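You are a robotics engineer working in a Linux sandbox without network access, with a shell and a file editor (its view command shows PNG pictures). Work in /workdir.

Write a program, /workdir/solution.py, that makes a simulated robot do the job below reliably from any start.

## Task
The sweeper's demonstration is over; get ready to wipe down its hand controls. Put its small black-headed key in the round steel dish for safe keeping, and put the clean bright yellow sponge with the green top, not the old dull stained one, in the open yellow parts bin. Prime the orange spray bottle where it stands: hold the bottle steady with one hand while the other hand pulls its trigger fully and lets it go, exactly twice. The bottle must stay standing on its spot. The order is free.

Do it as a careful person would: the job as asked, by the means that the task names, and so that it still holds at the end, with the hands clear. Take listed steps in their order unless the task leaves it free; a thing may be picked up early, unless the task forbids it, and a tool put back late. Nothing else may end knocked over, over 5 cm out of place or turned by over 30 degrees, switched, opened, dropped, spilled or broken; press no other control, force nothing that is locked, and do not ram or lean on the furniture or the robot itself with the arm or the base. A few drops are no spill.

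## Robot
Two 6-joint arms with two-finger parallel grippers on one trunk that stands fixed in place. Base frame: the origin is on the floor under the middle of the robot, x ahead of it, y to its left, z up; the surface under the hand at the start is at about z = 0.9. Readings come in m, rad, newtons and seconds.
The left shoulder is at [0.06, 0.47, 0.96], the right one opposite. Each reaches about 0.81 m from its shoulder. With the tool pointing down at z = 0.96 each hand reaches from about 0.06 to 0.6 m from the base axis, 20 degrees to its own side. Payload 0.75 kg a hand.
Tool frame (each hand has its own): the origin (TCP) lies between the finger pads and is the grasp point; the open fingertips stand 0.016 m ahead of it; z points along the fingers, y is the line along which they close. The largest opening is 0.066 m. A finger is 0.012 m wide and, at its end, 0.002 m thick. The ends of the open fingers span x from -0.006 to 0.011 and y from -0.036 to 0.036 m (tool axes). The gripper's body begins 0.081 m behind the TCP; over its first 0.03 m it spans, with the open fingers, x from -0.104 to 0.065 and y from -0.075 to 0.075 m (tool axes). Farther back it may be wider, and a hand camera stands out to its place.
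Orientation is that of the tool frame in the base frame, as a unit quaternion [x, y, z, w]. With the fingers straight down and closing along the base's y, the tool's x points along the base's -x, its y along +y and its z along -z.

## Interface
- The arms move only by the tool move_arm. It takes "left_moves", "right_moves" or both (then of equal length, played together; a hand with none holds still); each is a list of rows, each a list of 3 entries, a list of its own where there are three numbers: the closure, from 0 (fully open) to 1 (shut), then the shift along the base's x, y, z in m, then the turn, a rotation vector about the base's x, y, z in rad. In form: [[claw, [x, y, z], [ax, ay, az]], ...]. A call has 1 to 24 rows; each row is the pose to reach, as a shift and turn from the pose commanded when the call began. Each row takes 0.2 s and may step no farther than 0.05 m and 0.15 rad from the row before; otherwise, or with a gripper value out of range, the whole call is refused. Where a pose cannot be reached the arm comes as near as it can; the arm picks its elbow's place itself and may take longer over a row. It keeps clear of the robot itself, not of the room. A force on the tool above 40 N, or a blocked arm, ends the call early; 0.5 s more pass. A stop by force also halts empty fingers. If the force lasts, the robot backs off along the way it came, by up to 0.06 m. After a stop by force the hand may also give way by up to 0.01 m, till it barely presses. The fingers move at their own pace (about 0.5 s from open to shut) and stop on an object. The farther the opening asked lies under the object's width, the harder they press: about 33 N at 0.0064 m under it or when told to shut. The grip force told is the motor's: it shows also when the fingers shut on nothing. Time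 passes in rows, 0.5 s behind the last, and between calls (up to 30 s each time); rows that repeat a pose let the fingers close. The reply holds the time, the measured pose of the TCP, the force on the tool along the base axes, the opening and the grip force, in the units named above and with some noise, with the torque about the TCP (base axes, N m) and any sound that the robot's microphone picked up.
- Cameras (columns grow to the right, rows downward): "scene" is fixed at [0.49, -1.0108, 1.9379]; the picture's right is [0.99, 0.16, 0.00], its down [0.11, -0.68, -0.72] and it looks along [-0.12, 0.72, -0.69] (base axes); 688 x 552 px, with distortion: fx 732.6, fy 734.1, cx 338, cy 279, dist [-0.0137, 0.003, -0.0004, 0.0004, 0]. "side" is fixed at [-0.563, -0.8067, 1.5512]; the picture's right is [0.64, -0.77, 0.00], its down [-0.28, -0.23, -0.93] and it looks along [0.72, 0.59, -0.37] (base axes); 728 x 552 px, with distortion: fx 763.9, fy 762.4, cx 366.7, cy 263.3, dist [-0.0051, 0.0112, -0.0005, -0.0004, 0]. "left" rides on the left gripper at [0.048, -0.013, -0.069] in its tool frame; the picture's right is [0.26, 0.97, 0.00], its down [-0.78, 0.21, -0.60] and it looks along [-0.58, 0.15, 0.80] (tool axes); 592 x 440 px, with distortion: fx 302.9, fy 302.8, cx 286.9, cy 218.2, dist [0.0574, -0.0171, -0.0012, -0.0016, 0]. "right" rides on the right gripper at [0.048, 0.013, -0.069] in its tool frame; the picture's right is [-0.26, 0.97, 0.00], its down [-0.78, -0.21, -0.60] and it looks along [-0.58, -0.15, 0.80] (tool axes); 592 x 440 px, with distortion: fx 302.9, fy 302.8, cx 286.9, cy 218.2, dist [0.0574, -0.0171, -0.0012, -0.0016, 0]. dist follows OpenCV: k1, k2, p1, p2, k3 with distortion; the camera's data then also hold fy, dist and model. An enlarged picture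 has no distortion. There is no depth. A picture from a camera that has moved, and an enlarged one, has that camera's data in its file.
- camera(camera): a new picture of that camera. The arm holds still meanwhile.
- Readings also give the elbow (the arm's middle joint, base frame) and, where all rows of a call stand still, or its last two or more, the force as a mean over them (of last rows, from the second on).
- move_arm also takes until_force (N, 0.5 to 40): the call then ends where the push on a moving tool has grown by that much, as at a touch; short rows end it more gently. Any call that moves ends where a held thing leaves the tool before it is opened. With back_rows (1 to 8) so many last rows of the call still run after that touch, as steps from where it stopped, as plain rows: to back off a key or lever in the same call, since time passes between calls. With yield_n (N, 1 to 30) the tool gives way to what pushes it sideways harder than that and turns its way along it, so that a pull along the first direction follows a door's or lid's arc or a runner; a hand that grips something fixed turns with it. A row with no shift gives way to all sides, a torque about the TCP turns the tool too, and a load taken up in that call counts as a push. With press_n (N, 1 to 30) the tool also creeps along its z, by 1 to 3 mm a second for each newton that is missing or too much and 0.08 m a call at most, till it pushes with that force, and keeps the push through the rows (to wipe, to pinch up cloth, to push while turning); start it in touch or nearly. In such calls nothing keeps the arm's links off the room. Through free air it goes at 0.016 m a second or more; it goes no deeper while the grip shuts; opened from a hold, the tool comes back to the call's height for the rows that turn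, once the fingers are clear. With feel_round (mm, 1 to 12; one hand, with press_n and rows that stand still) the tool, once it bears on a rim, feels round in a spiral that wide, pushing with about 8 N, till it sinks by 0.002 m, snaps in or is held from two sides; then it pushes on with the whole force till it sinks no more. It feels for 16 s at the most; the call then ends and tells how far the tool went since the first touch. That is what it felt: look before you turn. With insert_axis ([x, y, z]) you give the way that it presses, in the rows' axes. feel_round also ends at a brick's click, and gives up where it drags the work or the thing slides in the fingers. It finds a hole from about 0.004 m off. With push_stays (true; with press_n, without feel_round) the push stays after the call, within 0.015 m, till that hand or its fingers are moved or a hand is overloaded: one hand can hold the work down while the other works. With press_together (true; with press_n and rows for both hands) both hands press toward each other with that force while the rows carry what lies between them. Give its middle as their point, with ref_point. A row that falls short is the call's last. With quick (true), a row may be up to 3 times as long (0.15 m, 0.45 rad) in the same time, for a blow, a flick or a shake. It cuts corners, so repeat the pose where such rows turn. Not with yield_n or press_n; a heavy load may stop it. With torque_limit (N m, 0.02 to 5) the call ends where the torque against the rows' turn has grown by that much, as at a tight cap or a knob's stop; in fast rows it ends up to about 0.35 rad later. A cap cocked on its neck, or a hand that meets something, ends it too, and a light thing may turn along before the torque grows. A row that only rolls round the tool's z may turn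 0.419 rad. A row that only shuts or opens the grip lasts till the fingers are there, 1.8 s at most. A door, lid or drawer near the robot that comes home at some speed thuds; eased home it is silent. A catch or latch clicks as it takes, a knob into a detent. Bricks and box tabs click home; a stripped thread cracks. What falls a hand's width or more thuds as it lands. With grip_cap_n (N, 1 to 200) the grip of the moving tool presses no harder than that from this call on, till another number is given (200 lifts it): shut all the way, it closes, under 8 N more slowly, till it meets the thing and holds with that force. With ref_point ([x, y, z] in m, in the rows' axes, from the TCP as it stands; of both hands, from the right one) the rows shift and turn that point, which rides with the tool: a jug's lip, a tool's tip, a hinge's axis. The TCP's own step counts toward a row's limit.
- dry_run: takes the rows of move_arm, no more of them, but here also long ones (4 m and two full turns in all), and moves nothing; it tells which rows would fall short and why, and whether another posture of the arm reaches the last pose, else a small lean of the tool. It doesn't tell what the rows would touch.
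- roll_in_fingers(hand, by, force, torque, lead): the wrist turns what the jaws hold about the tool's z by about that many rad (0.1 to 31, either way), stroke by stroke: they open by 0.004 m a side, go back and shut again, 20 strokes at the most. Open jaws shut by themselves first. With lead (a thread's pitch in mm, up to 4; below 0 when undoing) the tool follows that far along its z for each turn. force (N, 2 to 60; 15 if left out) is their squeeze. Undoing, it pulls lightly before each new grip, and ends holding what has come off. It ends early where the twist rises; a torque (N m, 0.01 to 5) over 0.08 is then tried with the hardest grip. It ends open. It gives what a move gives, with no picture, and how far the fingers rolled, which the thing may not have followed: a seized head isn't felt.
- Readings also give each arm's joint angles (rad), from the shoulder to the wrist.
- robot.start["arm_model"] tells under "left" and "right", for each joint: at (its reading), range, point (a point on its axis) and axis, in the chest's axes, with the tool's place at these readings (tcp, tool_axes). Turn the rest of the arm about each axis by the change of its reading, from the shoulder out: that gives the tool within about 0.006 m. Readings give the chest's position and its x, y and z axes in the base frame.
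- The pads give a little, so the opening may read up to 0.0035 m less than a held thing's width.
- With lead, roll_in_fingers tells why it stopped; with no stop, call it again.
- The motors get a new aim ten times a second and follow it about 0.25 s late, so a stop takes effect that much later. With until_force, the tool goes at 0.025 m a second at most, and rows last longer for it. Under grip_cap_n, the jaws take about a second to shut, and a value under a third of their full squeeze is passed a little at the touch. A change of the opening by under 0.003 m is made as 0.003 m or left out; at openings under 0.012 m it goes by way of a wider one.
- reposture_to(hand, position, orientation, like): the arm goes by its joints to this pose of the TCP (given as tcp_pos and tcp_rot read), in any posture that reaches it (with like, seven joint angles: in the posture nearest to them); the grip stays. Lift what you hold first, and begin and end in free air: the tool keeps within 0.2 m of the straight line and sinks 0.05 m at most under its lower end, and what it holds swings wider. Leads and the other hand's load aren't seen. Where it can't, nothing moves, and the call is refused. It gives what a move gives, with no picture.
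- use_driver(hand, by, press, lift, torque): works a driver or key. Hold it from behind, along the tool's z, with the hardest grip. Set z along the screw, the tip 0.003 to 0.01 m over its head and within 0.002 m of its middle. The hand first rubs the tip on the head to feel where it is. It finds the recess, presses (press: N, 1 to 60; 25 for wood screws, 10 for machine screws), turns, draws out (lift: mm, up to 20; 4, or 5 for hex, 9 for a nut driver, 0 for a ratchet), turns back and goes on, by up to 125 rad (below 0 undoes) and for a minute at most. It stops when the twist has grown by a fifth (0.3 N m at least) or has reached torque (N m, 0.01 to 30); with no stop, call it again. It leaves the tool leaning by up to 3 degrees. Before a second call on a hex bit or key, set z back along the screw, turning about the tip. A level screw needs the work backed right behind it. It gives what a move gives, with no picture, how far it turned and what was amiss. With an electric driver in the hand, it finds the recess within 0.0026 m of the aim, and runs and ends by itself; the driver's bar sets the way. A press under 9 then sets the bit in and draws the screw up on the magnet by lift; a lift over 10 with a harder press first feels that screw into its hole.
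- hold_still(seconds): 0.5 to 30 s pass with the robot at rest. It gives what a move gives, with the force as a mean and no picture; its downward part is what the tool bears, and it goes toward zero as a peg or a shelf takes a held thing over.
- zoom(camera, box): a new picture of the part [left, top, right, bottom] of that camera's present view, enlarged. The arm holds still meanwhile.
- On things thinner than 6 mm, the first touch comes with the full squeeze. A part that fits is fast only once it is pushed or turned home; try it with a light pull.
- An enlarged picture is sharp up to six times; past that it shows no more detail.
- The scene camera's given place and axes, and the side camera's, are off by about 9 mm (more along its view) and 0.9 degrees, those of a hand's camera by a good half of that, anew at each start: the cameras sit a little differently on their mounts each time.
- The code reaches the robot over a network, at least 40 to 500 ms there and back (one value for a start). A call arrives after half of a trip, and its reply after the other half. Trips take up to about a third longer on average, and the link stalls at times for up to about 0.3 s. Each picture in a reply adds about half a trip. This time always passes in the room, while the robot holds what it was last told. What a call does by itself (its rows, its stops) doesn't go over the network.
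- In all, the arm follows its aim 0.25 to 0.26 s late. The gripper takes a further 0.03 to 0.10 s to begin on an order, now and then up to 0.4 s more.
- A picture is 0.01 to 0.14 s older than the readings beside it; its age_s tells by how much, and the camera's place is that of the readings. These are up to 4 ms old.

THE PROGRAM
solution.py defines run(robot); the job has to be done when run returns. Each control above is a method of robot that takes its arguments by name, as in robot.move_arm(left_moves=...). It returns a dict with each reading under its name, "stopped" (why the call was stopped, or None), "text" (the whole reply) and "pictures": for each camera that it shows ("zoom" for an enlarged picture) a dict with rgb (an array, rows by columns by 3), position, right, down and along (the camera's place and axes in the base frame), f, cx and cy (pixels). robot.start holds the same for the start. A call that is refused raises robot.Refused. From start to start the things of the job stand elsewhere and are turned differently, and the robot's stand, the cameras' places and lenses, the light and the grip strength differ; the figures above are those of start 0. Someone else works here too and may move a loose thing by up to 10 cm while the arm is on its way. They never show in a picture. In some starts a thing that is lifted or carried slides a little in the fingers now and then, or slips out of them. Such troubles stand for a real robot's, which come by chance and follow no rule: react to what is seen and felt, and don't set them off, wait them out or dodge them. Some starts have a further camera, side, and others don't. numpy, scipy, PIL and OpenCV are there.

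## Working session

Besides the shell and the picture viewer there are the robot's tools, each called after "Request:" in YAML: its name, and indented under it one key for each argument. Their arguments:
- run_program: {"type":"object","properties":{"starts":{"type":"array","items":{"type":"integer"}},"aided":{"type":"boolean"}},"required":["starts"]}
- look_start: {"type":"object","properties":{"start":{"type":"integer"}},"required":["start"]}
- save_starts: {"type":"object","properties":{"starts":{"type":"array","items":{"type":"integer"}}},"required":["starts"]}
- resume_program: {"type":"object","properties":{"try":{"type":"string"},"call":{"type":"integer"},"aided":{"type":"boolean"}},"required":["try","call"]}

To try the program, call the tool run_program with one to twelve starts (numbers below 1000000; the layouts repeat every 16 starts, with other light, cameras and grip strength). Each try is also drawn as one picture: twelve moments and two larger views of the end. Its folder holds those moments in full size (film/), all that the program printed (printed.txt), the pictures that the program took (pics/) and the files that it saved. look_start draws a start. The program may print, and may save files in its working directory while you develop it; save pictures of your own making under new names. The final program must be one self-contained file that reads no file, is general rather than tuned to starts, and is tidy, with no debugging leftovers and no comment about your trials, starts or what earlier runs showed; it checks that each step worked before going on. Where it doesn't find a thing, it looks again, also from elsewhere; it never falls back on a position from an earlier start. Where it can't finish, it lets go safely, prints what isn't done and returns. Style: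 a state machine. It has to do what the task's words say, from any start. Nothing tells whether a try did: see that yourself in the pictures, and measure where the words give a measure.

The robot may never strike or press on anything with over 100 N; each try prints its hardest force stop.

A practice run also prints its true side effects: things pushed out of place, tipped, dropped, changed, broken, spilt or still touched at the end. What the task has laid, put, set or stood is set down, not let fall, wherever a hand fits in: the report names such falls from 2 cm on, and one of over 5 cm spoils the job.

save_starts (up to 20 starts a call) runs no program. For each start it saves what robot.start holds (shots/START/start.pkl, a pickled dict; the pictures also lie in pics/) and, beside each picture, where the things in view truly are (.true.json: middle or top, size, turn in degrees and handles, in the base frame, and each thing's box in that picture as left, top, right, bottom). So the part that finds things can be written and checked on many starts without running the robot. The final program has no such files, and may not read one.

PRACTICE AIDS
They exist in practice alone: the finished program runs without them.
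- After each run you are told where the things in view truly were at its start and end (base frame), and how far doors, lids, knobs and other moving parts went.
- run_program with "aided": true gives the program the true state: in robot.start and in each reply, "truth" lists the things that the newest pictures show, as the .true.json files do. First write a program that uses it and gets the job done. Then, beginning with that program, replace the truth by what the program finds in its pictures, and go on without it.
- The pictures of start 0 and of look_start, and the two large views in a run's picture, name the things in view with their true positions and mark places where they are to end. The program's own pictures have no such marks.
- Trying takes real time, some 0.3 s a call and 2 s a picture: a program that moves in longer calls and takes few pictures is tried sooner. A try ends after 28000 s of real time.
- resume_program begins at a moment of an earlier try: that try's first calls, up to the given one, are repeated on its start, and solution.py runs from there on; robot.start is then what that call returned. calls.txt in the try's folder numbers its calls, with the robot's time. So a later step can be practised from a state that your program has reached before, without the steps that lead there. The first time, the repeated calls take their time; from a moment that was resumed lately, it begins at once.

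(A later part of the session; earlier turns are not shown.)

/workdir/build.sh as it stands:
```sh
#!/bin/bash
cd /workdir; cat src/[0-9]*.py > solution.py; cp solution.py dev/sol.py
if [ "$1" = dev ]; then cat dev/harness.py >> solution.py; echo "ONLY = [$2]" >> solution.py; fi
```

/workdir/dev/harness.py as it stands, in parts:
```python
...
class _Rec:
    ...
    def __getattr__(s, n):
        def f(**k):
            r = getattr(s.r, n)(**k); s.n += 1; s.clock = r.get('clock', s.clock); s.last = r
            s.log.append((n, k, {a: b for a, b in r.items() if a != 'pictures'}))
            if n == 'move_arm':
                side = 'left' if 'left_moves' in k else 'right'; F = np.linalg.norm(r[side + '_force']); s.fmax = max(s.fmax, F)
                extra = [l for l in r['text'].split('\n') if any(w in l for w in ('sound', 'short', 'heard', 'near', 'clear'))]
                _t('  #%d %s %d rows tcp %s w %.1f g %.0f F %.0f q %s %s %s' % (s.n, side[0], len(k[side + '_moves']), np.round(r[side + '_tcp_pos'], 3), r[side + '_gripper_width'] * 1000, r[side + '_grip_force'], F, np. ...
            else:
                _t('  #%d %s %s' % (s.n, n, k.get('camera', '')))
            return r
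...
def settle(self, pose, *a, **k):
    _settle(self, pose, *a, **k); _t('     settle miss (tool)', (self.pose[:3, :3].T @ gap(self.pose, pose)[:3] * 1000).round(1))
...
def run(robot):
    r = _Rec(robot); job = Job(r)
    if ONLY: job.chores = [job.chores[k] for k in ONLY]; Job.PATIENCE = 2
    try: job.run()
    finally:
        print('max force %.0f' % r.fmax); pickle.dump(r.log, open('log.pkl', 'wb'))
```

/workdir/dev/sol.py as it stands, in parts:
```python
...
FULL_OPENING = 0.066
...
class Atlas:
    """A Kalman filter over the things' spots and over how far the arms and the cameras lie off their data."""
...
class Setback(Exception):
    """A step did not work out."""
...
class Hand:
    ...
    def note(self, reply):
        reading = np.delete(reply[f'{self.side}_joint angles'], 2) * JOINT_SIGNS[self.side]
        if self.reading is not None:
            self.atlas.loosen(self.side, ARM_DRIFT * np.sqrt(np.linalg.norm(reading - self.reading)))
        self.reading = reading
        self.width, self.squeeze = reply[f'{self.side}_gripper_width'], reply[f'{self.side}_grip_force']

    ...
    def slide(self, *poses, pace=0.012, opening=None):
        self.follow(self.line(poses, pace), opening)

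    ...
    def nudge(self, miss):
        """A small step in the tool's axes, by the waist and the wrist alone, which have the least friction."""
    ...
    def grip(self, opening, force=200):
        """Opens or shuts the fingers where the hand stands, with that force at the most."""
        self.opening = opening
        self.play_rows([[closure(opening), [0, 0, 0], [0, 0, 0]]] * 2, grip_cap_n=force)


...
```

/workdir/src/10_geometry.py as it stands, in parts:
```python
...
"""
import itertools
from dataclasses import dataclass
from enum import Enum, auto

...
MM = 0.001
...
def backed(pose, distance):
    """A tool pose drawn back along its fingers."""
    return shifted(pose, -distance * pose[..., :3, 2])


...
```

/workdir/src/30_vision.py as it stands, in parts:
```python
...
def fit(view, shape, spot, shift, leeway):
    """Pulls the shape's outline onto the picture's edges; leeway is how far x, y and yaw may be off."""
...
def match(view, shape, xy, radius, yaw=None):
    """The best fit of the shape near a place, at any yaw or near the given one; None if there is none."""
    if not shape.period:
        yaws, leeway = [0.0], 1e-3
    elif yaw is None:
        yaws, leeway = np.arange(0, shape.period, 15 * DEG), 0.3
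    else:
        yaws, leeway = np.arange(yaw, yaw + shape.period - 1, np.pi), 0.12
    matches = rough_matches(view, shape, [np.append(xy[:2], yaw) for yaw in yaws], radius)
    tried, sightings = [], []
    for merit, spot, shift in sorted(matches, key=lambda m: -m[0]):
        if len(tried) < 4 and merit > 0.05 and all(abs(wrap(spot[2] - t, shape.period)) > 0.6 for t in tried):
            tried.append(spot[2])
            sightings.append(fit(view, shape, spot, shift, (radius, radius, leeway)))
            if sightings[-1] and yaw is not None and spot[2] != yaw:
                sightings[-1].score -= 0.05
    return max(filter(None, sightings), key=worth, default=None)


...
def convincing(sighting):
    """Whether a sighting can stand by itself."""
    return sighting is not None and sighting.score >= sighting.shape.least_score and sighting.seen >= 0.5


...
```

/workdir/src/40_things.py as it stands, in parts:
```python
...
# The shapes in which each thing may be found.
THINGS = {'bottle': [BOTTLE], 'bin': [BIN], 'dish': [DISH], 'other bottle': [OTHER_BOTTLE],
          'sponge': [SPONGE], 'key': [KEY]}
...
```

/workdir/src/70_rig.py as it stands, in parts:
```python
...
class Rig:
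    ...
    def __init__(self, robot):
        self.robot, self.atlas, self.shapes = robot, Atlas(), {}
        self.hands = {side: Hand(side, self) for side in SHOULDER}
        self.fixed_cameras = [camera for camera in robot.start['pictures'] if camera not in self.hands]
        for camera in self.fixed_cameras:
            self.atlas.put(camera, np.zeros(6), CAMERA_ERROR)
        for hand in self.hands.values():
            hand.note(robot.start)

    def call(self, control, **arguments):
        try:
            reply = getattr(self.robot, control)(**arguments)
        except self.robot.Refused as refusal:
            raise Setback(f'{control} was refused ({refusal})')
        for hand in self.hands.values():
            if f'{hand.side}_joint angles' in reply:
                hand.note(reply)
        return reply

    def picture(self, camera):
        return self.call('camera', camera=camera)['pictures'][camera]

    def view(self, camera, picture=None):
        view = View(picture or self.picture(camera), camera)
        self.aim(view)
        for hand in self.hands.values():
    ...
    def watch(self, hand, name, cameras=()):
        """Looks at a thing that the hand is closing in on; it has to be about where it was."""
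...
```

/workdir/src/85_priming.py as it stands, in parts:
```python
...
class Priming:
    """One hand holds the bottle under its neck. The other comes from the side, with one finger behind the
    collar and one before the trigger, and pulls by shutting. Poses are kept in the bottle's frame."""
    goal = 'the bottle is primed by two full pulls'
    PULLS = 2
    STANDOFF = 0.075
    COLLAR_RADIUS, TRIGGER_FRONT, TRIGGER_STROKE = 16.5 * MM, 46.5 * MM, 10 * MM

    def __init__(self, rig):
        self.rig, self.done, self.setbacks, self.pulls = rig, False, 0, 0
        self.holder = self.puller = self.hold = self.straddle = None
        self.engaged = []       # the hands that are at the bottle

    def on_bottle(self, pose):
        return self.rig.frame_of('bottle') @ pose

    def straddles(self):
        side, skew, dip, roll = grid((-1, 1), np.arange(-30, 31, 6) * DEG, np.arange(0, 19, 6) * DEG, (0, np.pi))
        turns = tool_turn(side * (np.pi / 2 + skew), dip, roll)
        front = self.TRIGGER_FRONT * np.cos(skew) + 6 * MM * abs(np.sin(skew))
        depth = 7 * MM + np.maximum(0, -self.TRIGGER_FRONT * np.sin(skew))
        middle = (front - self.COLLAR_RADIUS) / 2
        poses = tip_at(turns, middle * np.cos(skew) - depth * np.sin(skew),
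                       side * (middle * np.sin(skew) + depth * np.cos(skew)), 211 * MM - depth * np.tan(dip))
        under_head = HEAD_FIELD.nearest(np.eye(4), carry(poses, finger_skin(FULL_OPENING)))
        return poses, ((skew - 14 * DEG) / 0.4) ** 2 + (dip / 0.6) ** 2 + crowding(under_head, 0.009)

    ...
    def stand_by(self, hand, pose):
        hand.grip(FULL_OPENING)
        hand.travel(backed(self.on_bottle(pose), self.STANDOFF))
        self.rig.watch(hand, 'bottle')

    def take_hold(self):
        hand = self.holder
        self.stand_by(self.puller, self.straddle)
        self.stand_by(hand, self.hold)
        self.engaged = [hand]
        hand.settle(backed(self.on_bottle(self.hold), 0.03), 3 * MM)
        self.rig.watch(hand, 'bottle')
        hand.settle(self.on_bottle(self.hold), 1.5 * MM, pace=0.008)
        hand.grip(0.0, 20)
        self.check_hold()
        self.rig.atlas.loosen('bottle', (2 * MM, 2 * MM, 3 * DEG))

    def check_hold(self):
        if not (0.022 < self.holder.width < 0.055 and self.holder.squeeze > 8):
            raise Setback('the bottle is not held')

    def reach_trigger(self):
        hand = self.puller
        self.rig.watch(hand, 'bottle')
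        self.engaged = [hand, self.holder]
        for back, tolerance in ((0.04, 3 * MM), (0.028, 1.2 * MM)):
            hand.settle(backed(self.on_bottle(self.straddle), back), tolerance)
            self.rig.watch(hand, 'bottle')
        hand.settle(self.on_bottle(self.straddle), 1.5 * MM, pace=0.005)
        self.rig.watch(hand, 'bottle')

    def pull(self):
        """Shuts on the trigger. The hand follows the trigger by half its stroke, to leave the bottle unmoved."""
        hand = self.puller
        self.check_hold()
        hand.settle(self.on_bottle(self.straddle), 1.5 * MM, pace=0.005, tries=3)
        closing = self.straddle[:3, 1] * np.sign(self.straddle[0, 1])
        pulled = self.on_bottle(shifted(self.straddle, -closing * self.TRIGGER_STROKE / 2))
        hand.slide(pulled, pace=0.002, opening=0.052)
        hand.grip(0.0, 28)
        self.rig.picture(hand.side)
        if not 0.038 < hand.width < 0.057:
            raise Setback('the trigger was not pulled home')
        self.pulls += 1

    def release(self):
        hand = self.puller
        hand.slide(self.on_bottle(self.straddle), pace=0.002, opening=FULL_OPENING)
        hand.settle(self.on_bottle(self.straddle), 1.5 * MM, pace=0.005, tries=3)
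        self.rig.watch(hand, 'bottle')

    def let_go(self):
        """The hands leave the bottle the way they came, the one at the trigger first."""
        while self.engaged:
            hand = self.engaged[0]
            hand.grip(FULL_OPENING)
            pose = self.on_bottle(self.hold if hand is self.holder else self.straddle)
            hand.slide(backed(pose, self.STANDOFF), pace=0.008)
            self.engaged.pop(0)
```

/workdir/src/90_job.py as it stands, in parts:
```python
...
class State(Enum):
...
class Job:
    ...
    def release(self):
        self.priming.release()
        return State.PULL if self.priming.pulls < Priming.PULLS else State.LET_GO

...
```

View /tmp/m.png

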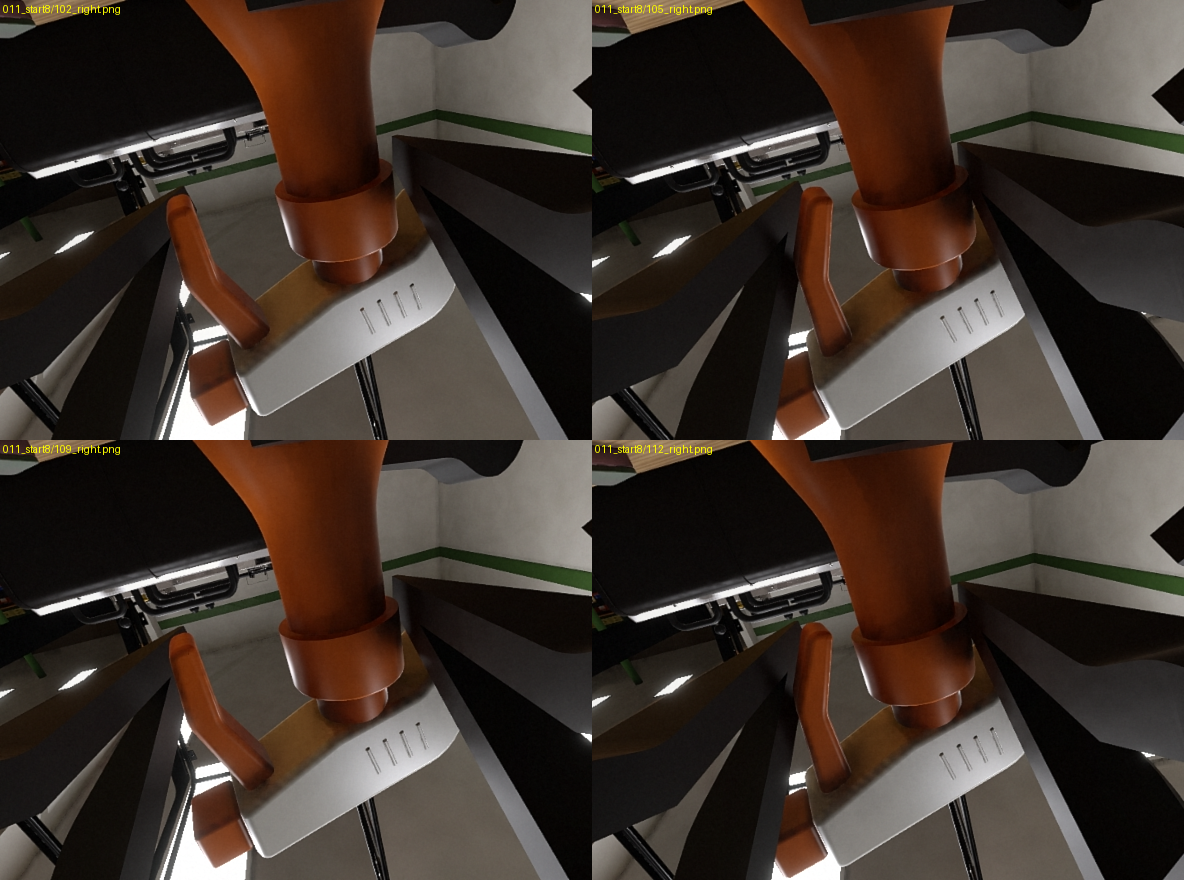

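```bash
cd /workdir && cat > sub.py <<'E'
def sub(f,a,b):
    s=open(f).read(); assert a in s,(f,a); open(f,'w').write(s.replace(a,b,1))
def between(f,a,b,new):
    s=open(f).read(); i=s.index(a); j=s.index(b,i) if b else len(s); open(f,'w').write(s[:i]+new+s[j:])
E
python - <<'E'
from sub import *
f='src/85_priming.py'
between(f,'    def reach_trigger(self):','    def let_go(self):','''    def reach_trigger(self):
        hand = self.puller
        self.rig.watch(hand, 'bottle')
        self.engaged = [hand, self.holder]
        for tolerance in (3 * MM, 1.2 * MM):
            hand.settle(backed(self.on_bottle(self.straddle), self.GAP), tolerance)
            self.rig.watch(hand, 'bottle')
        hand.settle(self.on_bottle(self.straddle), 1.5 * MM, pace=0.005)
        self.rig.watch(hand, 'bottle')
        hand.settle(self.on_bottle(self.straddle), 2 * MM, pace=0.005, tries=2)
        self.check_hold()

    def follow_trigger(self, share):
        """Shifts the hand by a share of the trigger's stroke, so that shutting leaves the bottle unmoved."""
        self.puller.nudge(np.eye(6)[1] * -np.sign(self.straddle[0, 1]) * share * self.TRIGGER_STROKE)

    def pull(self):
        """Shuts on the trigger. A pull that has begun is carried through, since it counts once it has clicked."""
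        hand = self.puller
        with suppress(Setback):
            self.follow_trigger(0.5)
        for _ in range(3):
            with suppress(Setback):
                hand.grip(0.0, 28)
                break
        home = 0.044 < hand.width < 0.055 and hand.squeeze > 12
        self.pulls += max(self.rig.take_clicks(), home)
        if not home:
            raise Setback('the trigger was not pulled home')

    def release(self):
        """Opens, and draws the fingers back from the trigger."""
        hand = self.puller
        hand.grip(FULL_OPENING)
        self.follow_trigger(-0.5)
        hand.slide(backed(self.on_bottle(self.straddle), self.GAP), pace=0.006)

''')
sub(f,'    STANDOFF = 0.075','    STANDOFF, GAP = 0.075, 0.028')
sub(f,"16.5 * MM, 46.5 * MM, 10 * MM","16.5 * MM, 46.5 * MM, 12 * MM")
sub(f,"middle = (front - self.COLLAR_RADIUS) / 2","middle = (front - self.COLLAR_RADIUS) / 2 + 1 * MM")
sub(f,'''        hand = self.holder
        self.stand_by(self.puller, self.straddle)''','''        hand = self.holder
        self.rig.take_clicks()
        self.stand_by(self.puller, self.straddle)''')
sub('src/10_geometry.py','import itertools\n','import itertools\nfrom contextlib import suppress\n')
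f='src/70_rig.py'
sub(f,"self.robot, self.atlas, self.shapes = robot, Atlas(), {}","self.robot, self.atlas, self.shapes, self.clicks = robot, Atlas(), {}, 0")
sub(f,'''                hand.note(reply)
        return reply
''','''                hand.note(reply)
        self.clicks += str(reply.get('heard')).count('click')
        return reply

    def take_clicks(self):
        """How many clicks were heard since this was last asked."""
        clicks, self.clicks = self.clicks, 0
        return clicks
''')
f='src/90_job.py'
sub(f,"return State.PULL if self.priming.pulls < Priming.PULLS else State.LET_GO","return State.REACH_TRIGGER if self.priming.pulls < Priming.PULLS else State.LET_GO")
f='src/30_vision.py'
sub(f,'''            sightings.append(fit(view, shape, spot, shift, (radius, radius, leeway)))
            if sightings[-1] and yaw is not None and spot[2] != yaw:
                sightings[-1].score -= 0.05
''','''            sighting = fit(view, shape, spot, shift, (radius, radius, leeway))
            if sighting and shape.period and yaw is not None and spot[2] != yaw:
                sighting.score -= 0.05 if convincing(sighting) else 1
            sightings.append(sighting)
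''')
sub('dev/harness.py',"r['stopped'] or '', ' | '.join(extra)))","' | '.join(extra), (r['stopped'] or '')[:90]))")
sub('dev/harness.py',"print('max force %.0f' % r.fmax)","print('max force %.0f' % r.fmax, 'heard', [(i + 1, l[2]['heard']) for i, l in enumerate(r.log) if 'heard' in l[2]])")
E
./build.sh dev
```

```text
(no output)
```

Request:
run_program:
  starts: [0,1,2,3]

```text
start 0: the program ran to its end; ended at 196 s after 128 calls; force stops 0; side effects: none; picture: runs/012_start0/film.png
truly, at the start (base frame, m): sweeper key middle [0.37, 0.099, 0.903], turned -180.0 degrees; steel parts dish middle [0.366, 0.245, 0.921], turned 78.0 degrees; sponge middle [0.35, -0.114, 0.916]; parts bin middle [0.404, -0.361, 0.962], turned 154.0 degrees; degreaser spray middle [0.574, 0.002, 1.035], turned -62.0 degrees; degreaser spray trigger middle [0.557, 0.035, 1.125], turned to -0.0 degrees (shut 0.0, open 20.0); glass cleaner spray trigger middle [0.586, -0.533, 1.125], turned to -0.0 degrees (shut 0.0, open 20.0); glass cleaner spray middle [0.62, -0.52, 1.035], turned 20.0 degrees; measuring jug middle [0.64, 0.52, 0.972], turned -80.0 degrees
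truly, at the end (base frame, m): sweeper key middle [0.37, 0.246, 0.917], turned -162.0 degrees; steel parts dish middle [0.37, 0.246, 0.921], turned 77.0 degrees; sponge middle [0.415, -0.377, 0.92]; parts bin middle [0.405, -0.362, 0.962], turned 154.0 degrees; degreaser spray middle [0.575, 0.002, 1.035], turned -63.0 degrees; degreaser spray trigger middle [0.558, 0.034, 1.125], turned to -0.0 degrees (shut 0.0, open 20.0); glass cleaner spray trigger middle [0.586, -0.533, 1.125], turned to -0.0 degrees (shut 0.0, open 20.0); glass cleaner spray middle [0.62, -0.52, 1.035], turned 20.0 degrees; measuring jug middle [0.64, 0.52, 0.972], turned -80.0 degrees
truly, parts that move: degreaser spray trigger turns from 0 (shut) to 20 (open) degrees: -0 at the start, -0 to 20 on the way, -0 at the end; glass cleaner spray trigger turns from 0 (shut) to 20 (open) degrees: -0 at the start, -0 to -0 on the way, -0 at the end
CARRY: the bin is not where it was
Done: the key is in the steel dish.
Done: the clean sponge is in the yellow bin.
Done: the bottle is primed by two full pulls.
max force 27 heard [(105, 'click'), (117, 'click')]

start 1: the program ran to its end; ended at 452 s after 248 calls; force stops 0; side effects: sponge was dropped, not set down; sponge was let fall 18 cm into its place; picture: runs/012_start1/film.png
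truly, at the start (base frame, m): sweeper key middle [0.37, 0.199, 0.903], turned -180.0 degrees; steel parts dish middle [0.463, 0.348, 0.921], turned -165.0 degrees; sponge middle [0.515, -0.085, 0.916]; parts bin middle [0.413, -0.301, 0.962], turned -3.0 degrees; degreaser spray middle [0.408, 0.11, 1.035], turned -16.0 degrees; degreaser spray trigger middle [0.372, 0.12, 1.125], turned to -0.0 degrees (shut 0.0, open 20.0); glass cleaner spray trigger middle [0.586, -0.433, 1.125], turned to -0.0 degrees (shut 0.0, open 20.0); glass cleaner spray middle [0.62, -0.42, 1.035], turned 20.0 degrees; measuring jug middle [0.64, 0.62, 0.972], turned -80.0 degrees; torch middle [0.63, 0.33, 0.922], turned -90.0 degrees
truly, at the end (base frame, m): sweeper key middle [0.464, 0.331, 0.917], turned -173.0 degrees; steel parts dish middle [0.463, 0.348, 0.921], turned -164.0 degrees; sponge middle [0.41, -0.266, 0.92]; parts bin middle [0.413, -0.301, 0.962], turned -3.0 degrees; degreaser spray middle [0.408, 0.109, 1.035], turned -15.0 degrees; degreaser spray trigger middle [0.373, 0.118, 1.125], turned to -0.0 degrees (shut 0.0, open 20.0); glass cleaner spray trigger middle [0.586, -0.433, 1.125], turned to -0.0 degrees (shut 0.0, open 20.0); glass cleaner spray middle [0.62, -0.42, 1.035], turned 20.0 degrees
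truly, parts that move: degreaser spray trigger turns from 0 (shut) to 20 (open) degrees: -0 at the start, -0 to 20 on the way, -0 at the end; glass cleaner spray trigger turns from 0 (shut) to 20 (open) degrees: -0 at the start, -0 to -0 on the way, -0 at the end
[ WARN:0@78.020] global loadsave.cpp:1063 imwrite_ Unsupported depth image for selected encoder is fallbacked to CV_8U.
PICK: the key is not to be seen
PICK: the right hand was stopped in row 2 (right hand): the held thing left the tool; the commanded pose is now the measured one
CARRY: the sponge is not in the fingers
FIND: the sponge was not found
FIND: the sponge was not found
FIND: the sponge was not found
FIND: the sponge was not found
FIND: the sponge was not found
Done: the key is in the steel dish.
NOT DONE: the clean sponge is in the yellow bin.
Done: the bottle is primed by two full pulls.
max force 28 heard [(71, 'thud'), (221, 'click'), (236, 'click')]

start 2: the program ran to its end; ended at 234 s after 171 calls; force stops 0; side effects: none; picture: runs/012_start2/film.png
truly, at the start (base frame, m): sweeper key middle [0.37, 0.099, 0.903], turned -180.0 degrees; steel parts dish middle [0.434, 0.299, 0.921], turned 72.0 degrees; sponge middle [0.402, -0.116, 0.916]; parts bin middle [0.413, -0.347, 0.962], turned 70.0 degrees; degreaser spray middle [0.491, 0.054, 1.035], turned -77.0 degrees; degreaser spray trigger middle [0.483, 0.09, 1.125], turned to -0.0 degrees (shut 0.0, open 20.0); glass cleaner spray trigger middle [0.586, -0.533, 1.125], turned to -0.0 degrees (shut 0.0, open 20.0); glass cleaner spray middle [0.62, -0.52, 1.035], turned 20.0 degrees; measuring jug middle [0.64, 0.52, 0.972], turned -80.0 degrees
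truly, at the end (base frame, m): sweeper key middle [0.433, 0.302, 0.917], turned -148.0 degrees; steel parts dish middle [0.434, 0.299, 0.921], turned 72.0 degrees; sponge middle [0.406, -0.33, 0.92]; parts bin middle [0.413, -0.347, 0.962], turned 70.0 degrees; degreaser spray middle [0.492, 0.056, 1.035], turned -76.0 degrees; degreaser spray trigger middle [0.483, 0.092, 1.125], turned to -0.0 degrees (shut 0.0, open 20.0); glass cleaner spray trigger middle [0.586, -0.533, 1.125], turned to -0.0 degrees (shut 0.0, open 20.0); glass cleaner spray middle [0.62, -0.52, 1.035], turned 20.0 degrees; measuring jug middle [0.64, 0.52, 0.972], turned -80.0 degrees
truly, parts that move: degreaser spray trigger turns from 0 (shut) to 20 (open) degrees: -0 at the start, -0 to 20 on the way, -0 at the end; glass cleaner spray trigger turns from 0 (shut) to 20 (open) degrees: -0 at the start, -0 to -0 on the way, -0 at the end
[ WARN:0@285.818] global loadsave.cpp:1063 imwrite_ Unsupported depth image for selected encoder is fallbacked to CV_8U.
Done: the key is in the steel dish.
Done: the clean sponge is in the yellow bin.
Done: the bottle is primed by two full pulls.
max force 26 heard [(82, 'thud'), (147, 'click'), (160, 'click')]

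start 3: the program ran to its end; ended at 188 s after 137 calls; force stops 0; side effects: none; picture: runs/012_start3/film.png
truly, at the start (base frame, m): sweeper key middle [0.47, 0.099, 0.903], turned -180.0 degrees; steel parts dish middle [0.512, 0.304, 0.921], turned 32.0 degrees; sponge middle [0.588, -0.168, 0.916]; parts bin middle [0.508, -0.399, 0.962], turned -160.0 degrees; degreaser spray middle [0.553, 0.029, 1.035], turned -155.0 degrees; degreaser spray trigger middle [0.586, 0.045, 1.125], turned to -0.0 degrees (shut 0.0, open 20.0); glass cleaner spray trigger middle [0.686, -0.533, 1.125], turned to -0.0 degrees (shut 0.0, open 20.0)
truly, at the end (base frame, m): sweeper key middle [0.512, 0.302, 0.917], turned -156.0 degrees; steel parts dish middle [0.51, 0.304, 0.921], turned 32.0 degrees; sponge middle [0.519, -0.374, 0.92]; parts bin middle [0.509, -0.399, 0.962], turned -160.0 degrees; degreaser spray middle [0.553, 0.03, 1.035], turned -153.0 degrees; degreaser spray trigger middle [0.586, 0.046, 1.125], turned to -0.0 degrees (shut 0.0, open 20.0); glass cleaner spray trigger middle [0.686, -0.533, 1.125], turned to -0.0 degrees (shut 0.0, open 20.0)
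truly, parts that move: degreaser spray trigger turns from 0 (shut) to 20 (open) degrees: -0 at the start, -0 to 20 on the way, -0 at the end; glass cleaner spray trigger turns from 0 (shut) to 20 (open) degrees: -0 at the start, -0 to -0 on the way, -0 at the end
[ WARN:0@140.262] global loadsave.cpp:1063 imwrite_ Unsupported depth image for selected encoder is fallbacked to CV_8U.
Done: the key is in the steel dish.
Done: the clean sponge is in the yellow bin.
Done: the bottle is primed by two full pulls.
max force 28 heard [(113, 'click'), (125, 'click')]
```

```bash
cd /workdir && cat > tr.sh <<'E'
#!/bin/bash
# tr.sh run from to : trace lines between two call numbers
awk -v a=$2 -v b=$3 '/^  #/{n=substr($1,2)+0} n>=a && n<=b' runs/$1/trace.txt | grep -v "other bottle" | cut -c1-${4:-170}
E
chmod +x tr.sh; ./tr.sh 012_start1 9 82; echo; ./tr.sh 012_start2 58 100
```

```text
  #9 l 2 rows tcp [0.3   0.47  1.158] w 65.9 g 0 F 1 q [-0.   -0.34  1.59  0.    1.9  -0.  ]  
     plan left cost 0.14 own 0.13 clear [50.] q [-0.3   0.06  1.27 -0.    1.81  0.  ] 0.0s
  #10 l 6 rows tcp [0.413 0.362 1.127] w 65.9 g 0 F 18 q [-0.29  0.07  1.26 -0.01  1.82 -0.  ]  
  #11 camera left
     dish 0.97 0.92 487 [-1.0 -0.1 1.4|-0.1 0.3 0.2] at 0.459 0.346 -0 
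  #12 camera left
  #13 camera scene
     bin 0.76 0.46 311 [0.1 1.5 -1.6|-0.0 -0.1 -0.6] at 0.411 -0.301 -94 
     bottle 0.94 1.00 334 [0.6 0.0 -0.6|-0.0 -0.0 -0.1] at 0.409 0.107 164 
     sponge 0.96 0.97 216 [0.3 -0.0 -0.1|-0.0 0.0 -0.1] at 0.513 -0.088 133 
     dish 0.87 0.72 100 [-0.1 -2.8 0.7|0.1 -0.1 0.6] at 0.462 0.344 0 
  #14 zoom scene
     key NEW 0.84 1.00 212 [0.0 0.0 -0.0|0.0 0.0 0.0] at 0.370 0.208 -90 
     plan left cost 0.25 own 0.16 clear [50.] q [-0.65 -0.    1.76 -0.01  1.21  1.62] 0.0s
  #15 l 18 rows tcp [0.364 0.246 1.074] w 65.9 g 0 F 17 q [-0.63 -0.15  1.72 -0.01  1.25  1.53]  
  #16 l 3 rows tcp [0.368 0.232 1.008] w 65.9 g 0 F 5 q [-0.65  0.    1.75 -0.02  1.22  1.62]  
  #17 camera left
     key 0.82 0.99 178 [-2.5 5.8 -3.7|0.2 0.0 0.3] at 0.368 0.214 -90 
     bottle 0.74 0.12 375 [1.4 -2.2 -3.1|0.2 0.7 0.8] at 0.410 0.107 165 
== PICK KeyErrand at call 17, 22 s
     plan left cost 0.22 own 0.10 clear [32. 46. 50.] q [-0.56  0.15  1.91 -0.29  0.95 -1.97] 0.0s
  #18 l 2 rows tcp [0.368 0.232 1.007] w 44.1 g 0 F 7 q [-0.65  0.    1.75 -0.02  1.21  1.62]  
  #19 l 18 rows tcp [0.359 0.23  1.056] w 44.1 g 0 F 7 q [-0.62 -0.16  1.81 -0.13  1.12  0.23]  
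  #20 l 18 rows tcp [0.369 0.218 0.986] w 44.1 g 0 F 7 q [-0.57 -0.02  1.89 -0.27  1.   -1.59]  
  #21 l 4 rows tcp [0.371 0.217 0.969] w 44.1 g 0 F 7 q [-0.56  0.01  1.91 -0.3   0.97 -1.99]  
  #22 camera left
     key 0.98 1.00 286 [3.1 1.7 -0.0|0.0 0.0 0.2] at 0.373 0.213 -90 
  #23 l 3 rows tcp [0.375 0.219 0.932] w 44.1 g 0 F 14 q [-0.55  0.12  1.9  -0.31  0.97 -1.98]  
     settle miss (tool) [ 0.1  1.4 -3.2]
  #24 camera left
     (key? None in sight 1.00)
!! setback
== RECOVER KeyErrand at call 24, 38 s
  #25 l 2 rows tcp [0.376 0.219 0.932] w 65.9 g 0 F 2 q [-0.55  0.12  1.9  -0.3   0.97 -1.98]  
  #26 l 2 rows tcp [0.376 0.219 0.982] w 65.9 g 0 F 8 q [-0.55 -0.01  1.9  -0.31  0.97 -1.98]  
== CHOOSE KeyErrand at call 26, 42 s
== FIND KeyErrand at call 26, 42 s
  #27 l 2 rows tcp [0.376 0.219 0.983] w 65.9 g 0 F 8 q [-0.55 -0.01  1.9  -0.31  0.97 -1.98]  
     plan left cost 0.14 own 0.13 clear [50.] q [-0.29  0.08  1.26 -0.    1.8   0.01] 0.0s
  #28 l 18 rows tcp [0.417 0.356 1.115] w 65.9 g 0 F 19 q [-0.3   0.06  1.31 -0.02  1.76 -0.12]  
  #29 l 1 rows tcp [0.415 0.365 1.128] w 65.9 g 0 F 20 q [-0.28  0.07  1.26 -0.01  1.82 -0.  ]  
  #30 camera left
     dish 0.97 0.91 484 [-1.0 -2.7 6.3|-0.0 -0.1 0.7] at 0.462 0.344 0 
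     (key? None in sight 0.75)
  #31 camera left
     plan left cost 0.21 own 0.16 clear [43.] q [-0.59  0.03  1.71 -0.16  1.32 -0.38] 0.0s
  #32 l 7 rows tcp [0.356 0.235 1.019] w 65.9 g 0 F 18 q [-0.58  0.02  1.7  -0.17  1.36 -0.4 ]  
  #33 camera left
     (key? None in sight 1.00)
     key 0.83 1.00 138 [72.4 -30.5 -4.0|0.3 0.3 8.7] at 0.443 0.181 -82 
     dish 0.90 0.44 275 [-2.1 -2.5 1.1|0.1 -0.3 0.6] at 0.461 0.344 0 
     plan left cost 0.29 own 0.25 clear [46.] q [-0.45  0.23  1.51 -0.34  1.3  -0.26] 0.0s
  #34 l 3 rows tcp [0.427 0.219 1.004] w 65.9 g 0 F 16 q [-0.45  0.22  1.51 -0.34  1.32 -0.28]  
  #35 camera left
     key 0.89 1.00 194 [2.5 0.8 -1.8|0.2 -0.0 -0.1] at 0.446 0.183 -82 
== PICK KeyErrand at call 35, 55 s
     plan left cost 0.46 own 0.34 clear [28. 33. 41.] q [-0.48  0.35  1.64 -0.45  1.   -1.82] 0.1s
  #36 l 2 rows tcp [0.428 0.219 1.004] w 44.1 g 0 F 17 q [-0.45  0.22  1.51 -0.35  1.32 -0.27]  
  #37 l 16 rows tcp [0.446 0.19  0.973] w 44.1 g 0 F 8 q [-0.48  0.24  1.62 -0.44  1.03 -1.84]  
  #38 camera left
     key 0.98 1.00 272 [1.4 2.8 -0.7|0.1 0.0 -0.9] at 0.446 0.185 -82 
     (dish? 0.87 0.15 130 in sight 0.14)
  #39 l 4 rows tcp [0.446 0.191 0.932] w 44.1 g 0 F 6 q [-0.47  0.32  1.63 -0.45  1.02 -1.83]  
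     settle miss (tool) [-0.1 -1.6 -3.3]
  #40 camera left
     key 0.97 1.00 380 [0.1 -0.1 -1.4|0.0 0.0 -0.7] at 0.444 0.182 -83 
  #41 l 4 rows tcp [0.447 0.193 0.916] w 44.1 g 0 F 9 q [-0.46  0.36  1.63 -0.46  1.01 -1.82]  
  #42 l 2 rows tcp [0.447 0.193 0.916] w 25.0 g 30 F 10 q [-0.46  0.36  1.63 -0.46  1.01 -1.81]  
  #43 l 2 rows tcp [0.448 0.192 0.956] w 25.0 g 30 F 12 q [-0.46  0.27  1.63 -0.46  1.02 -1.81]  
== CARRY KeyErrand at call 43, 70 s
     plan left cost 0.45 own 0.29 clear [19. 32. 50.] q [-0.1   0.22  1.8  -0.47  1.08 -1.55] 0.1s
  #44 l 8 rows tcp [0.46  0.352 1.004] w 25.0 g 30 F 3 q [-0.09  0.04  1.79 -0.48  1.1  -1.56]  
  #45 camera left
     dish 0.99 0.67 670 [1.6 1.9 2.8|-0.0 0.0 0.5] at 0.464 0.348 0 
== SET_DOWN KeyErrand at call 45, 72 s
  #46 l 6 rows tcp [0.463 0.355 0.944] w 25.0 g 30 F 13 q [-0.08  0.19  1.78 -0.48  1.1  -1.55]  
  #47 l 3 rows tcp [0.462 0.356 0.931] w 25.0 g 31 F 9 q [-0.08  0.22  1.78 -0.47  1.11 -1.55]  
     settle miss (tool) [ 3.   0.2 -0.9]
  #48 l 2 rows tcp [0.463 0.356 0.931] w 44.1 g 0 F 1 q [-0.08  0.22  1.78 -0.47  1.1  -1.56]  
  #49 l 3 rows tcp [0.459 0.355 1.006] w 44.1 g 0 F 16 q [-0.08  0.04  1.79 -0.47  1.1  -1.56]  
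== FIND KeyErrand at call 49, 81 s
  #50 l 2 rows tcp [0.459 0.355 1.006] w 65.9 g 0 F 5 q [-0.08  0.03  1.79 -0.47  1.1  -1.56]  
     plan left cost 0.14 own 0.13 clear [50.] q [-0.29  0.07  1.26 -0.    1.81  0.01] 0.0s
  #51 l 18 rows tcp [0.422 0.361 1.112] w 65.9 g 0 F 19 q [-0.27  0.07  1.31 -0.05  1.74 -0.17]  
  #52 l 2 rows tcp [0.416 0.364 1.129] w 65.9 g 0 F 20 q [-0.29  0.07  1.25 -0.    1.82  0.  ]  
  #53 camera left
     dish 0.97 0.93 493 [-3.4 -3.9 4.2|-0.0 -0.0 0.5] at 0.458 0.342 -0 
  #54 camera left
  #55 l 7 rows tcp [0.302 0.469 1.243] w 65.9 g 0 F 15 q [-0.   -0.47  1.44 -0.01  1.77  0.  ]  
== CHOOSE KeyErrand at call 55, 92 s
== FIND SpongeErrand at call 55, 92 s
  #56 r 2 rows tcp [ 0.3   -0.47   1.158] w 65.9 g 0 F 2 q [-0.   -0.34  1.58  0.01  1.9   0.  ]  
     plan right cost 0.29 own 0.29 clear [50.] q [ 0.44 -0.3   1.38  0.    1.88 -0.  ] 0.0s
  #57 r 5 rows tcp [ 0.302 -0.349  1.205] w 65.9 g 0 F 17 q [ 0.42 -0.29  1.39  0.06  1.88  0.05]  
  #58 camera right
     bin 0.75 0.93 865 [1.5 -5.2 -4.3|-0.4 1.0 -0.2] at 0.412 -0.306 -93 
     (sponge? None in sight 0.25)
  #59 camera right
     plan right cost 0.34 own 0.25 clear [50.] q [ 0.76  0.45  0.96 -0.19  1.44 -0.99] 0.0s
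  #60 r 13 rows tcp [ 0.477 -0.125  1.056] w 65.9 g 0 F 26 q [ 0.74  0.48  0.92 -0.13  1.47 -0.94]  
  #61 camera right
     sponge 0.99 1.00 717 [-3.5 1.7 0.4|-0.1 -0.1 0.8] at 0.514 -0.084 134 
     bottle 0.91 0.21 300 [-2.9 -0.5 -0.5|-0.1 -0.1 -0.0] at 0.409 0.108 164 
     dish 0.94 0.51 114 [1.8 4.1 1.0|0.2 -0.0 0.4] at 0.465 0.350 -0 
== PICK SpongeErrand at call 61, 100 s
     plan right cost 1.33 own 0.92 clear [31. 30. 30. 30.] q [ 0.85  0.55  1.09 -0.49  1.16  1.87] 0.0s
  #62 r 18 rows tcp [ 0.497 -0.104  1.041] w 65.9 g 0 F 6 q [ 0.81  0.5   1.01 -0.35  1.27  1.11]  
  #63 r 9 rows tcp [ 0.503 -0.093  0.969] w 65.9 g 0 F 5 q [ 0.83  0.59  1.09 -0.42  1.15  1.92]  
  #64 camera right
     sponge 0.97 0.73 905 [-1.3 -0.3 1.7|0.1 -0.2 0.3] at 0.516 -0.087 134 
  #65 r 1 rows tcp [ 0.502 -0.094  0.967] w 65.9 g 0 F 4 q [ 0.84  0.59  1.09 -0.43  1.16  1.92]  
     settle miss (tool) [-0.9 -0.4 -1.5]
  #66 camera right
     sponge 0.98 0.72 930 [0.2 0.0 0.3|0.0 -0.1 0.1] at 0.517 -0.086 134 
     settle miss (tool) [-1.  -0.4 -1.6]
  #67 r 16 rows tcp [ 0.514 -0.082  0.921] w 65.9 g 0 F 28 q [ 0.83  0.84  0.76 -0.39  1.39  1.79]  
     settle miss (tool) [-1.1 -1.4 -2.9]
  #68 r 2 rows tcp [ 0.516 -0.08   0.919] w 37.4 g 7 F 10 q [ 0.83  0.85  0.75 -0.39  1.39  1.79]  
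  #69 r 2 rows tcp [ 0.517 -0.079  0.922] w 36.3 g 5 F 17 q [ 0.83  0.85  0.75 -0.39  1.38  1.79]  stopped in row 2 (right hand): the held thing left the tool; the comman
!! setback
== RECOVER SpongeErrand at call 69, 120 s
== CARRY SpongeErrand at call 69, 120 s
     plan right cost 1.53 own 1.38 clear [14. 27. 48. 13. 19. 29.] q [ 0.39  0.21  1.74 -0.    1.19  0.45] 0.8s
  #70 r 18 rows tcp [ 0.406 -0.319  1.108] w 35.1 g 2 F 15 q [ 0.37 -0.21  1.7   0.08  1.23  0.49]  
!! setback
== RECOVER SpongeErrand at call 70, 126 s
  #71 r 2 rows tcp [ 0.406 -0.319  1.108] w 65.9 g 0 F 10 q [ 0.37 -0.21  1.7   0.08  1.22  0.49] heard: thud 
== CHOOSE SpongeErrand at call 71, 127 s
== FIND SpongeErrand at call 71, 127 s
  #72 r 2 rows tcp [ 0.405 -0.32   1.108] w 65.9 g 0 F 10 q [ 0.37 -0.21  1.7   0.08  1.22  0.49]  
     plan right cost 0.29 own 0.29 clear [50.] q [ 0.43 -0.29  1.37  0.    1.89 -0.01] 0.0s
  #73 r 6 rows tcp [ 0.298 -0.354  1.216] w 65.9 g 0 F 11 q [ 0.41 -0.31  1.37  0.06  1.89  0.04]  
  #74 camera right
     bin 0.83 0.93 920 [2.4 -0.6 -4.6|-0.3 0.8 -0.3] at 0.417 -0.302 -93 
  #75 camera right
  #76 camera scene
     bin 0.65 0.52 305 [-1.4 7.8 -0.8|0.1 -0.1 -179.5] at 0.414 -0.294 87 
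     bottle 0.94 1.00 335 [0.8 1.3 -0.2|-0.0 -0.1 0.0] at 0.412 0.109 164 
     dish 0.92 0.73 108 [0.1 0.2 0.4|0.1 -0.0 0.4] at 0.463 0.346 -0 
  #77 camera side
     dish 0.98 1.00 291 [0.0 1.4 1.0|-0.0 0.1 0.4] at 0.463 0.347 -0 
     bottle 0.94 1.00 431 [0.5 -0.3 -1.2|-0.1 -0.0 -0.8] at 0.411 0.107 163 
     bin 0.77 0.94 466 [1.4 -13.5 -0.9|0.1 0.1 179.8] at 0.415 -0.308 -93 
     plan right cost 0.29 own 0.23 clear [50.] q [ 0.04 -0.22  1.3   0.07  1.9  -1.39] 0.0s
  #78 r 12 rows tcp [ 0.348 -0.437  1.211] w 65.9 g 0 F 19 q [ 0.04 -0.21  1.29  0.12  1.91 -1.33]  
  #79 camera right
     bin 0.69 1.00 825 [-2.7 15.4 -3.8|-0.1 0.3 -0.2] at 0.413 -0.293 -93 
     bottle 0.90 0.87 380 [-0.7 -4.3 0.1|-0.0 -0.3 0.7] at 0.410 0.104 165 
     dish 0.55 0.31 32 [1.6 0.4 -0.1|-0.0 0.0 0.4] at 0.465 0.347 -0 
     plan right cost 0.26 own 0.22 clear [50.] q [ 0.32 -0.26  1.35  0.09  1.9   0.58] 0.0s
  #80 r 17 rows tcp [ 0.308 -0.364  1.216] w 65.9 g 0 F 18 q [ 0.3  -0.28  1.34  0.15  1.92  0.63]  
  #81 camera right
     bin 0.80 0.65 695 [3.1 -8.5 0.7|-0.2 0.1 0.0] at 0.417 -0.304 -93 
     plan right cost 0.33 own 0.25 clear [50.] q [ 1.03 -0.04  1.16 -0.1   1.68  1.84] 0.0s
  #82 r 11 rows tcp [ 0.27  -0.148  1.199] w 65.9 g 0 F 19 q [ 1.01 -0.03  1.16 -0.04  1.69  1.9 ]  

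  #58 r 16 rows tcp [ 0.405 -0.111  0.922] w 66.1 g 0 F 21 q [ 0.76  0.53  1.27  0.11  1.34 -1.48]  
     settle miss (tool) [ 0.2 -0.8 -3.7]
  #59 r 2 rows tcp [ 0.406 -0.111  0.923] w 38.8 g 7 F 14 q [ 0.76  0.54  1.26  0.11  1.34 -1.48]  
  #60 r 2 rows tcp [ 0.408 -0.11   0.962] w 36.4 g 8 F 6 q [ 0.76  0.46  1.26  0.11  1.34 -1.48]  
== CARRY SpongeErrand at call 60, 69 s
     plan right cost 0.57 own 0.40 clear [14. 27. 42. 13. 19. 28.] q [ 0.39  0.11  1.87  0.    1.16 -0.83] 0.2s
  #61 r 15 rows tcp [ 0.381 -0.343  1.097] w 37.1 g 7 F 15 q [ 0.4  -0.34  1.86 -0.04  1.16 -0.81]  
  #62 camera right
     bin 0.90 0.15 350 [0.4 -0.2 -3.2|0.0 0.2 -0.5] at 0.408 -0.351 -21 
     bottle 0.88 0.51 215 [2.2 6.9 0.9|0.1 -0.0 0.5] at 0.492 0.058 104 
== SET_DOWN SpongeErrand at call 62, 72 s
  #63 r 10 rows tcp [ 0.406 -0.335  0.98 ] w 37.1 g 8 F 9 q [ 0.39 -0.02  1.87 -0.04  1.14 -0.79]  
     settle miss (tool) [-2.3  0.5  0.5]
  #64 r 7 rows tcp [ 0.408 -0.332  0.929] w 37.1 g 8 F 15 q [ 0.39  0.13  1.86 -0.04  1.15 -0.8 ]  
     settle miss (tool) [ 1.1  1.8 -1. ]
  #65 r 2 rows tcp [ 0.408 -0.332  0.929] w 66.1 g 0 F 1 q [ 0.4   0.13  1.86 -0.04  1.15 -0.8 ]  
  #66 r 10 rows tcp [ 0.418 -0.298  0.958] w 66.1 g 0 F 17 q [ 0.36  0.06  1.87  0.21  1.04 -0.94]  
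     settle miss (tool) [-0.2 -0.1  1.1]
  #67 r 2 rows tcp [ 0.418 -0.299  0.958] w 36.4 g 0 F 15 q [ 0.35  0.06  1.87  0.21  1.03 -0.95]  
  #68 r 5 rows tcp [ 0.394 -0.307  1.097] w 33.6 g 0 F 12 q [ 0.36 -0.3   1.87  0.21  1.03 -0.94]  
== FIND SpongeErrand at call 68, 87 s
  #69 r 2 rows tcp [ 0.394 -0.307  1.097] w 65.5 g 0 F 4 q [ 0.36 -0.3   1.87  0.21  1.03 -0.95]  
     plan right cost 0.29 own 0.29 clear [50.] q [ 0.34 -0.36  1.43 -0.    1.9   0.01] 0.0s
  #70 r 11 rows tcp [ 0.294 -0.391  1.212] w 65.5 g 0 F 10 q [ 0.35 -0.38  1.44 -0.04  1.88  0.05]  
  #71 camera right
     (bin? None in sight 0.75)
  #72 camera scene
     dish 0.96 0.74 171 [-0.2 -0.1 0.2|-0.0 0.0 -0.9] at 0.432 0.300 -0 
     bottle 0.81 1.00 230 [-0.3 -0.4 0.0|-0.0 0.0 0.6] at 0.489 0.051 104 
     bin 0.85 1.00 463 [0.1 -2.5 -2.6|0.1 0.0 -0.3] at 0.408 -0.354 -20 
     plan right cost 0.29 own 0.29 clear [50.] q [ 0.34 -0.36  1.43 -0.    1.9   0.01] 0.0s
  #73 r 1 rows tcp [ 0.298 -0.392  1.209] w 65.5 g 0 F 18 q [ 0.35 -0.36  1.43 -0.04  1.89  0.05]  
  #74 camera right
     (bin? None in sight 0.77)
  #75 camera side
     dish 0.97 1.00 292 [-0.4 -1.0 0.5|-0.1 0.2 -0.9] at 0.432 0.299 -0 
     bottle 0.90 1.00 466 [-1.1 0.1 -0.2|-0.2 -0.2 -1.4] at 0.489 0.051 102 
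     bin 0.85 1.00 672 [-0.3 -1.1 -1.3|0.2 0.1 -0.2] at 0.407 -0.352 -20 
     plan right cost 0.29 own 0.29 clear [50.] q [ 0.34 -0.36  1.43 -0.    1.9   0.01] 0.0s
  #76 r 1 rows tcp [ 0.299 -0.392  1.207] w 65.5 g 0 F 9 q [ 0.35 -0.36  1.44 -0.04  1.89  0.04]  
  #77 camera right
     (bin? None in sight 0.77)
     plan right cost 0.29 own 0.22 clear [50.] q [ 0.33 -0.27  1.34  0.09  1.91  0.59] 0.0s
  #78 r 6 rows tcp [ 0.319 -0.368  1.209] w 65.5 g 0 F 18 q [ 0.34 -0.26  1.34  0.05  1.9   0.62]  
  #79 camera right
     (bin? None in sight 0.81)
     plan right cost 0.29 own 0.29 clear [50.] q [ 0.73 -0.11  1.22 -0.    1.86  0.  ] 0.0s
  #80 r 9 rows tcp [ 0.31 -0.25  1.2 ] w 65.5 g 0 F 18 q [ 0.74 -0.1   1.22 -0.04  1.86  0.04]  
  #81 camera right
     (bin? 0.18 0.41 230 in sight 0.62)
     bottle 0.91 0.67 327 [-2.1 -3.2 0.2|0.0 0.1 -0.7] at 0.488 0.048 102 
     plan right cost 0.44 own 0.38 clear [50.] q [0.78 0.04 1.21 0.31 1.47 0.96] 0.0s
  #82 r 10 rows tcp [ 0.333 -0.121  1.177] w 65.5 g 0 F 18 q [0.79 0.05 1.19 0.26 1.47 0.99] heard: thud 
  #83 camera right
     bottle 0.89 0.39 240 [-1.9 -2.0 -0.6|0.0 0.1 -1.5] at 0.488 0.049 102 
     bin 0.64 0.11 210 [-0.3 1.6 -0.1|0.0 0.0 -0.1] at 0.408 -0.350 -20 
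     dish 0.98 0.52 170 [-1.6 -2.8 2.3|0.4 -0.2 -0.9] at 0.431 0.297 0 
     plan right cost 0.29 own 0.22 clear [50.] q [ 0.59 -0.21  1.28 -0.05  1.9   1.29] 0.0s
  #84 r 7 rows tcp [ 0.313 -0.313  1.218] w 65.5 g 0 F 17 q [ 0.6  -0.21  1.27 -0.07  1.88  1.32]  
  #85 camera right
     bin 0.60 0.71 580 [-0.7 4.3 0.1|-0.1 -0.3 -0.4] at 0.407 -0.347 -21 
  #86 camera right
  #87 camera scene
     dish 0.94 0.74 167 [-0.0 0.3 0.3|-0.0 0.0 -0.9] at 0.433 0.300 -0 
     bottle 0.78 1.00 224 [-0.1 0.2 0.1|0.0 0.0 0.8] at 0.490 0.051 104 
     bin 0.83 1.00 452 [0.8 -2.6 -2.2|0.0 0.0 -0.3] at 0.409 -0.354 -21 
     sponge NEW 0.99 1.00 186 [0.0 -0.0 -0.0|0.0 0.0 0.0] at 0.297 -0.127 12 
     plan right cost 0.14 own 0.13 clear [50.] q [0.97 0.1  1.42 0.   1.63 0.  ] 0.0s
  #88 r 16 rows tcp [ 0.28  -0.147  1.064] w 65.5 g 0 F 8 q [ 0.99  0.11  1.43 -0.04  1.61  0.06]  
  #89 camera right
     sponge 0.98 1.00 614 [0.9 -2.5 2.9|0.0 0.1 0.0] at 0.298 -0.130 12 
     bin 0.60 0.09 320 [2.7 0.7 0.0|0.0 0.0 0.5] at 0.411 -0.351 -20 
     bottle 0.87 0.34 300 [-0.1 -3.6 0.2|0.0 0.0 -1.0] at 0.490 0.047 102 
     dish 0.89 0.74 167 [2.0 2.1 0.4|-0.0 -0.1 -0.9] at 0.435 0.302 0 
== PICK SpongeErrand at call 89, 109 s
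     plan right cost 0.07 own 0.00 clear [50. 50. 50. 33.] q [ 1.08  0.22  1.53 -0.22  1.38  0.91] 0.0s
  #90 r 8 rows tcp [ 0.3   -0.118  0.986] w 65.5 g 0 F 7 q [ 1.09  0.23  1.54 -0.26  1.37  0.93]  
  #91 camera right
     sponge 0.95 0.79 790 [-1.9 -0.0 2.8|-0.1 0.1 -0.1] at 0.294 -0.128 12 
  #92 r 2 rows tcp [ 0.299 -0.116  0.964] w 65.5 g 0 F 17 q [ 1.09  0.28  1.54 -0.26  1.37  0.95]  
     settle miss (tool) [-1.2  0.2 -3.5]
  #93 camera right
     sponge 0.98 0.90 985 [0.8 0.3 -0.1|-0.4 0.5 -0.1] at 0.297 -0.128 12 
  #94 r 1 rows tcp [ 0.301 -0.115  0.963] w 65.5 g 0 F 13 q [ 1.09  0.29  1.53 -0.27  1.36  0.95]  
     settle miss (tool) [ 0.4 -0.7 -3.7]
  #95 r 16 rows tcp [ 0.302 -0.128  0.932] w 65.5 g 0 F 18 q [ 1.02  0.2   1.75 -0.14  1.09  0.89]  
     settle miss (tool) [-0.4 -1.8  4.6]
  #96 r 2 rows tcp [ 0.302 -0.129  0.933] w 36.7 g 7 F 8 q [ 1.01  0.2   1.76 -0.14  1.08  0.88]  
  #97 r 2 rows tcp [ 0.302 -0.129  0.974] w 36.7 g 6 F 15 q [ 1.01  0.1   1.76 -0.14  1.08  0.87]  
== CARRY SpongeErrand at call 97, 123 s
     plan right cost 0.58 own 0.40 clear [14. 27. 43. 13. 19. 28.] q [ 0.39  0.13  1.84  0.    1.17 -0.83] 0.2s
  #98 r 18 rows tcp [ 0.362 -0.347  1.148] w 36.7 g 6 F 14 q [ 0.4  -0.46  1.84 -0.03  1.17 -0.79]  
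  #99 r 2 rows tcp [ 0.386 -0.339  1.089] w 36.7 g 6 F 7 q [ 0.4  -0.3   1.85 -0.03  1.17 -0.8 ]  
  #100 camera right
     bin 0.83 0.15 360 [1.5 -1.2 -0.2|-0.2 0.0 -0.2] at 0.410 -0.352 -20 
     bottle 0.88 0.48 225 [-0.1 1.7 1.7|0.1 -0.1 1.8] at 0.490 0.052 105 
== SET_DOWN SpongeErrand at call 100, 128 s
```

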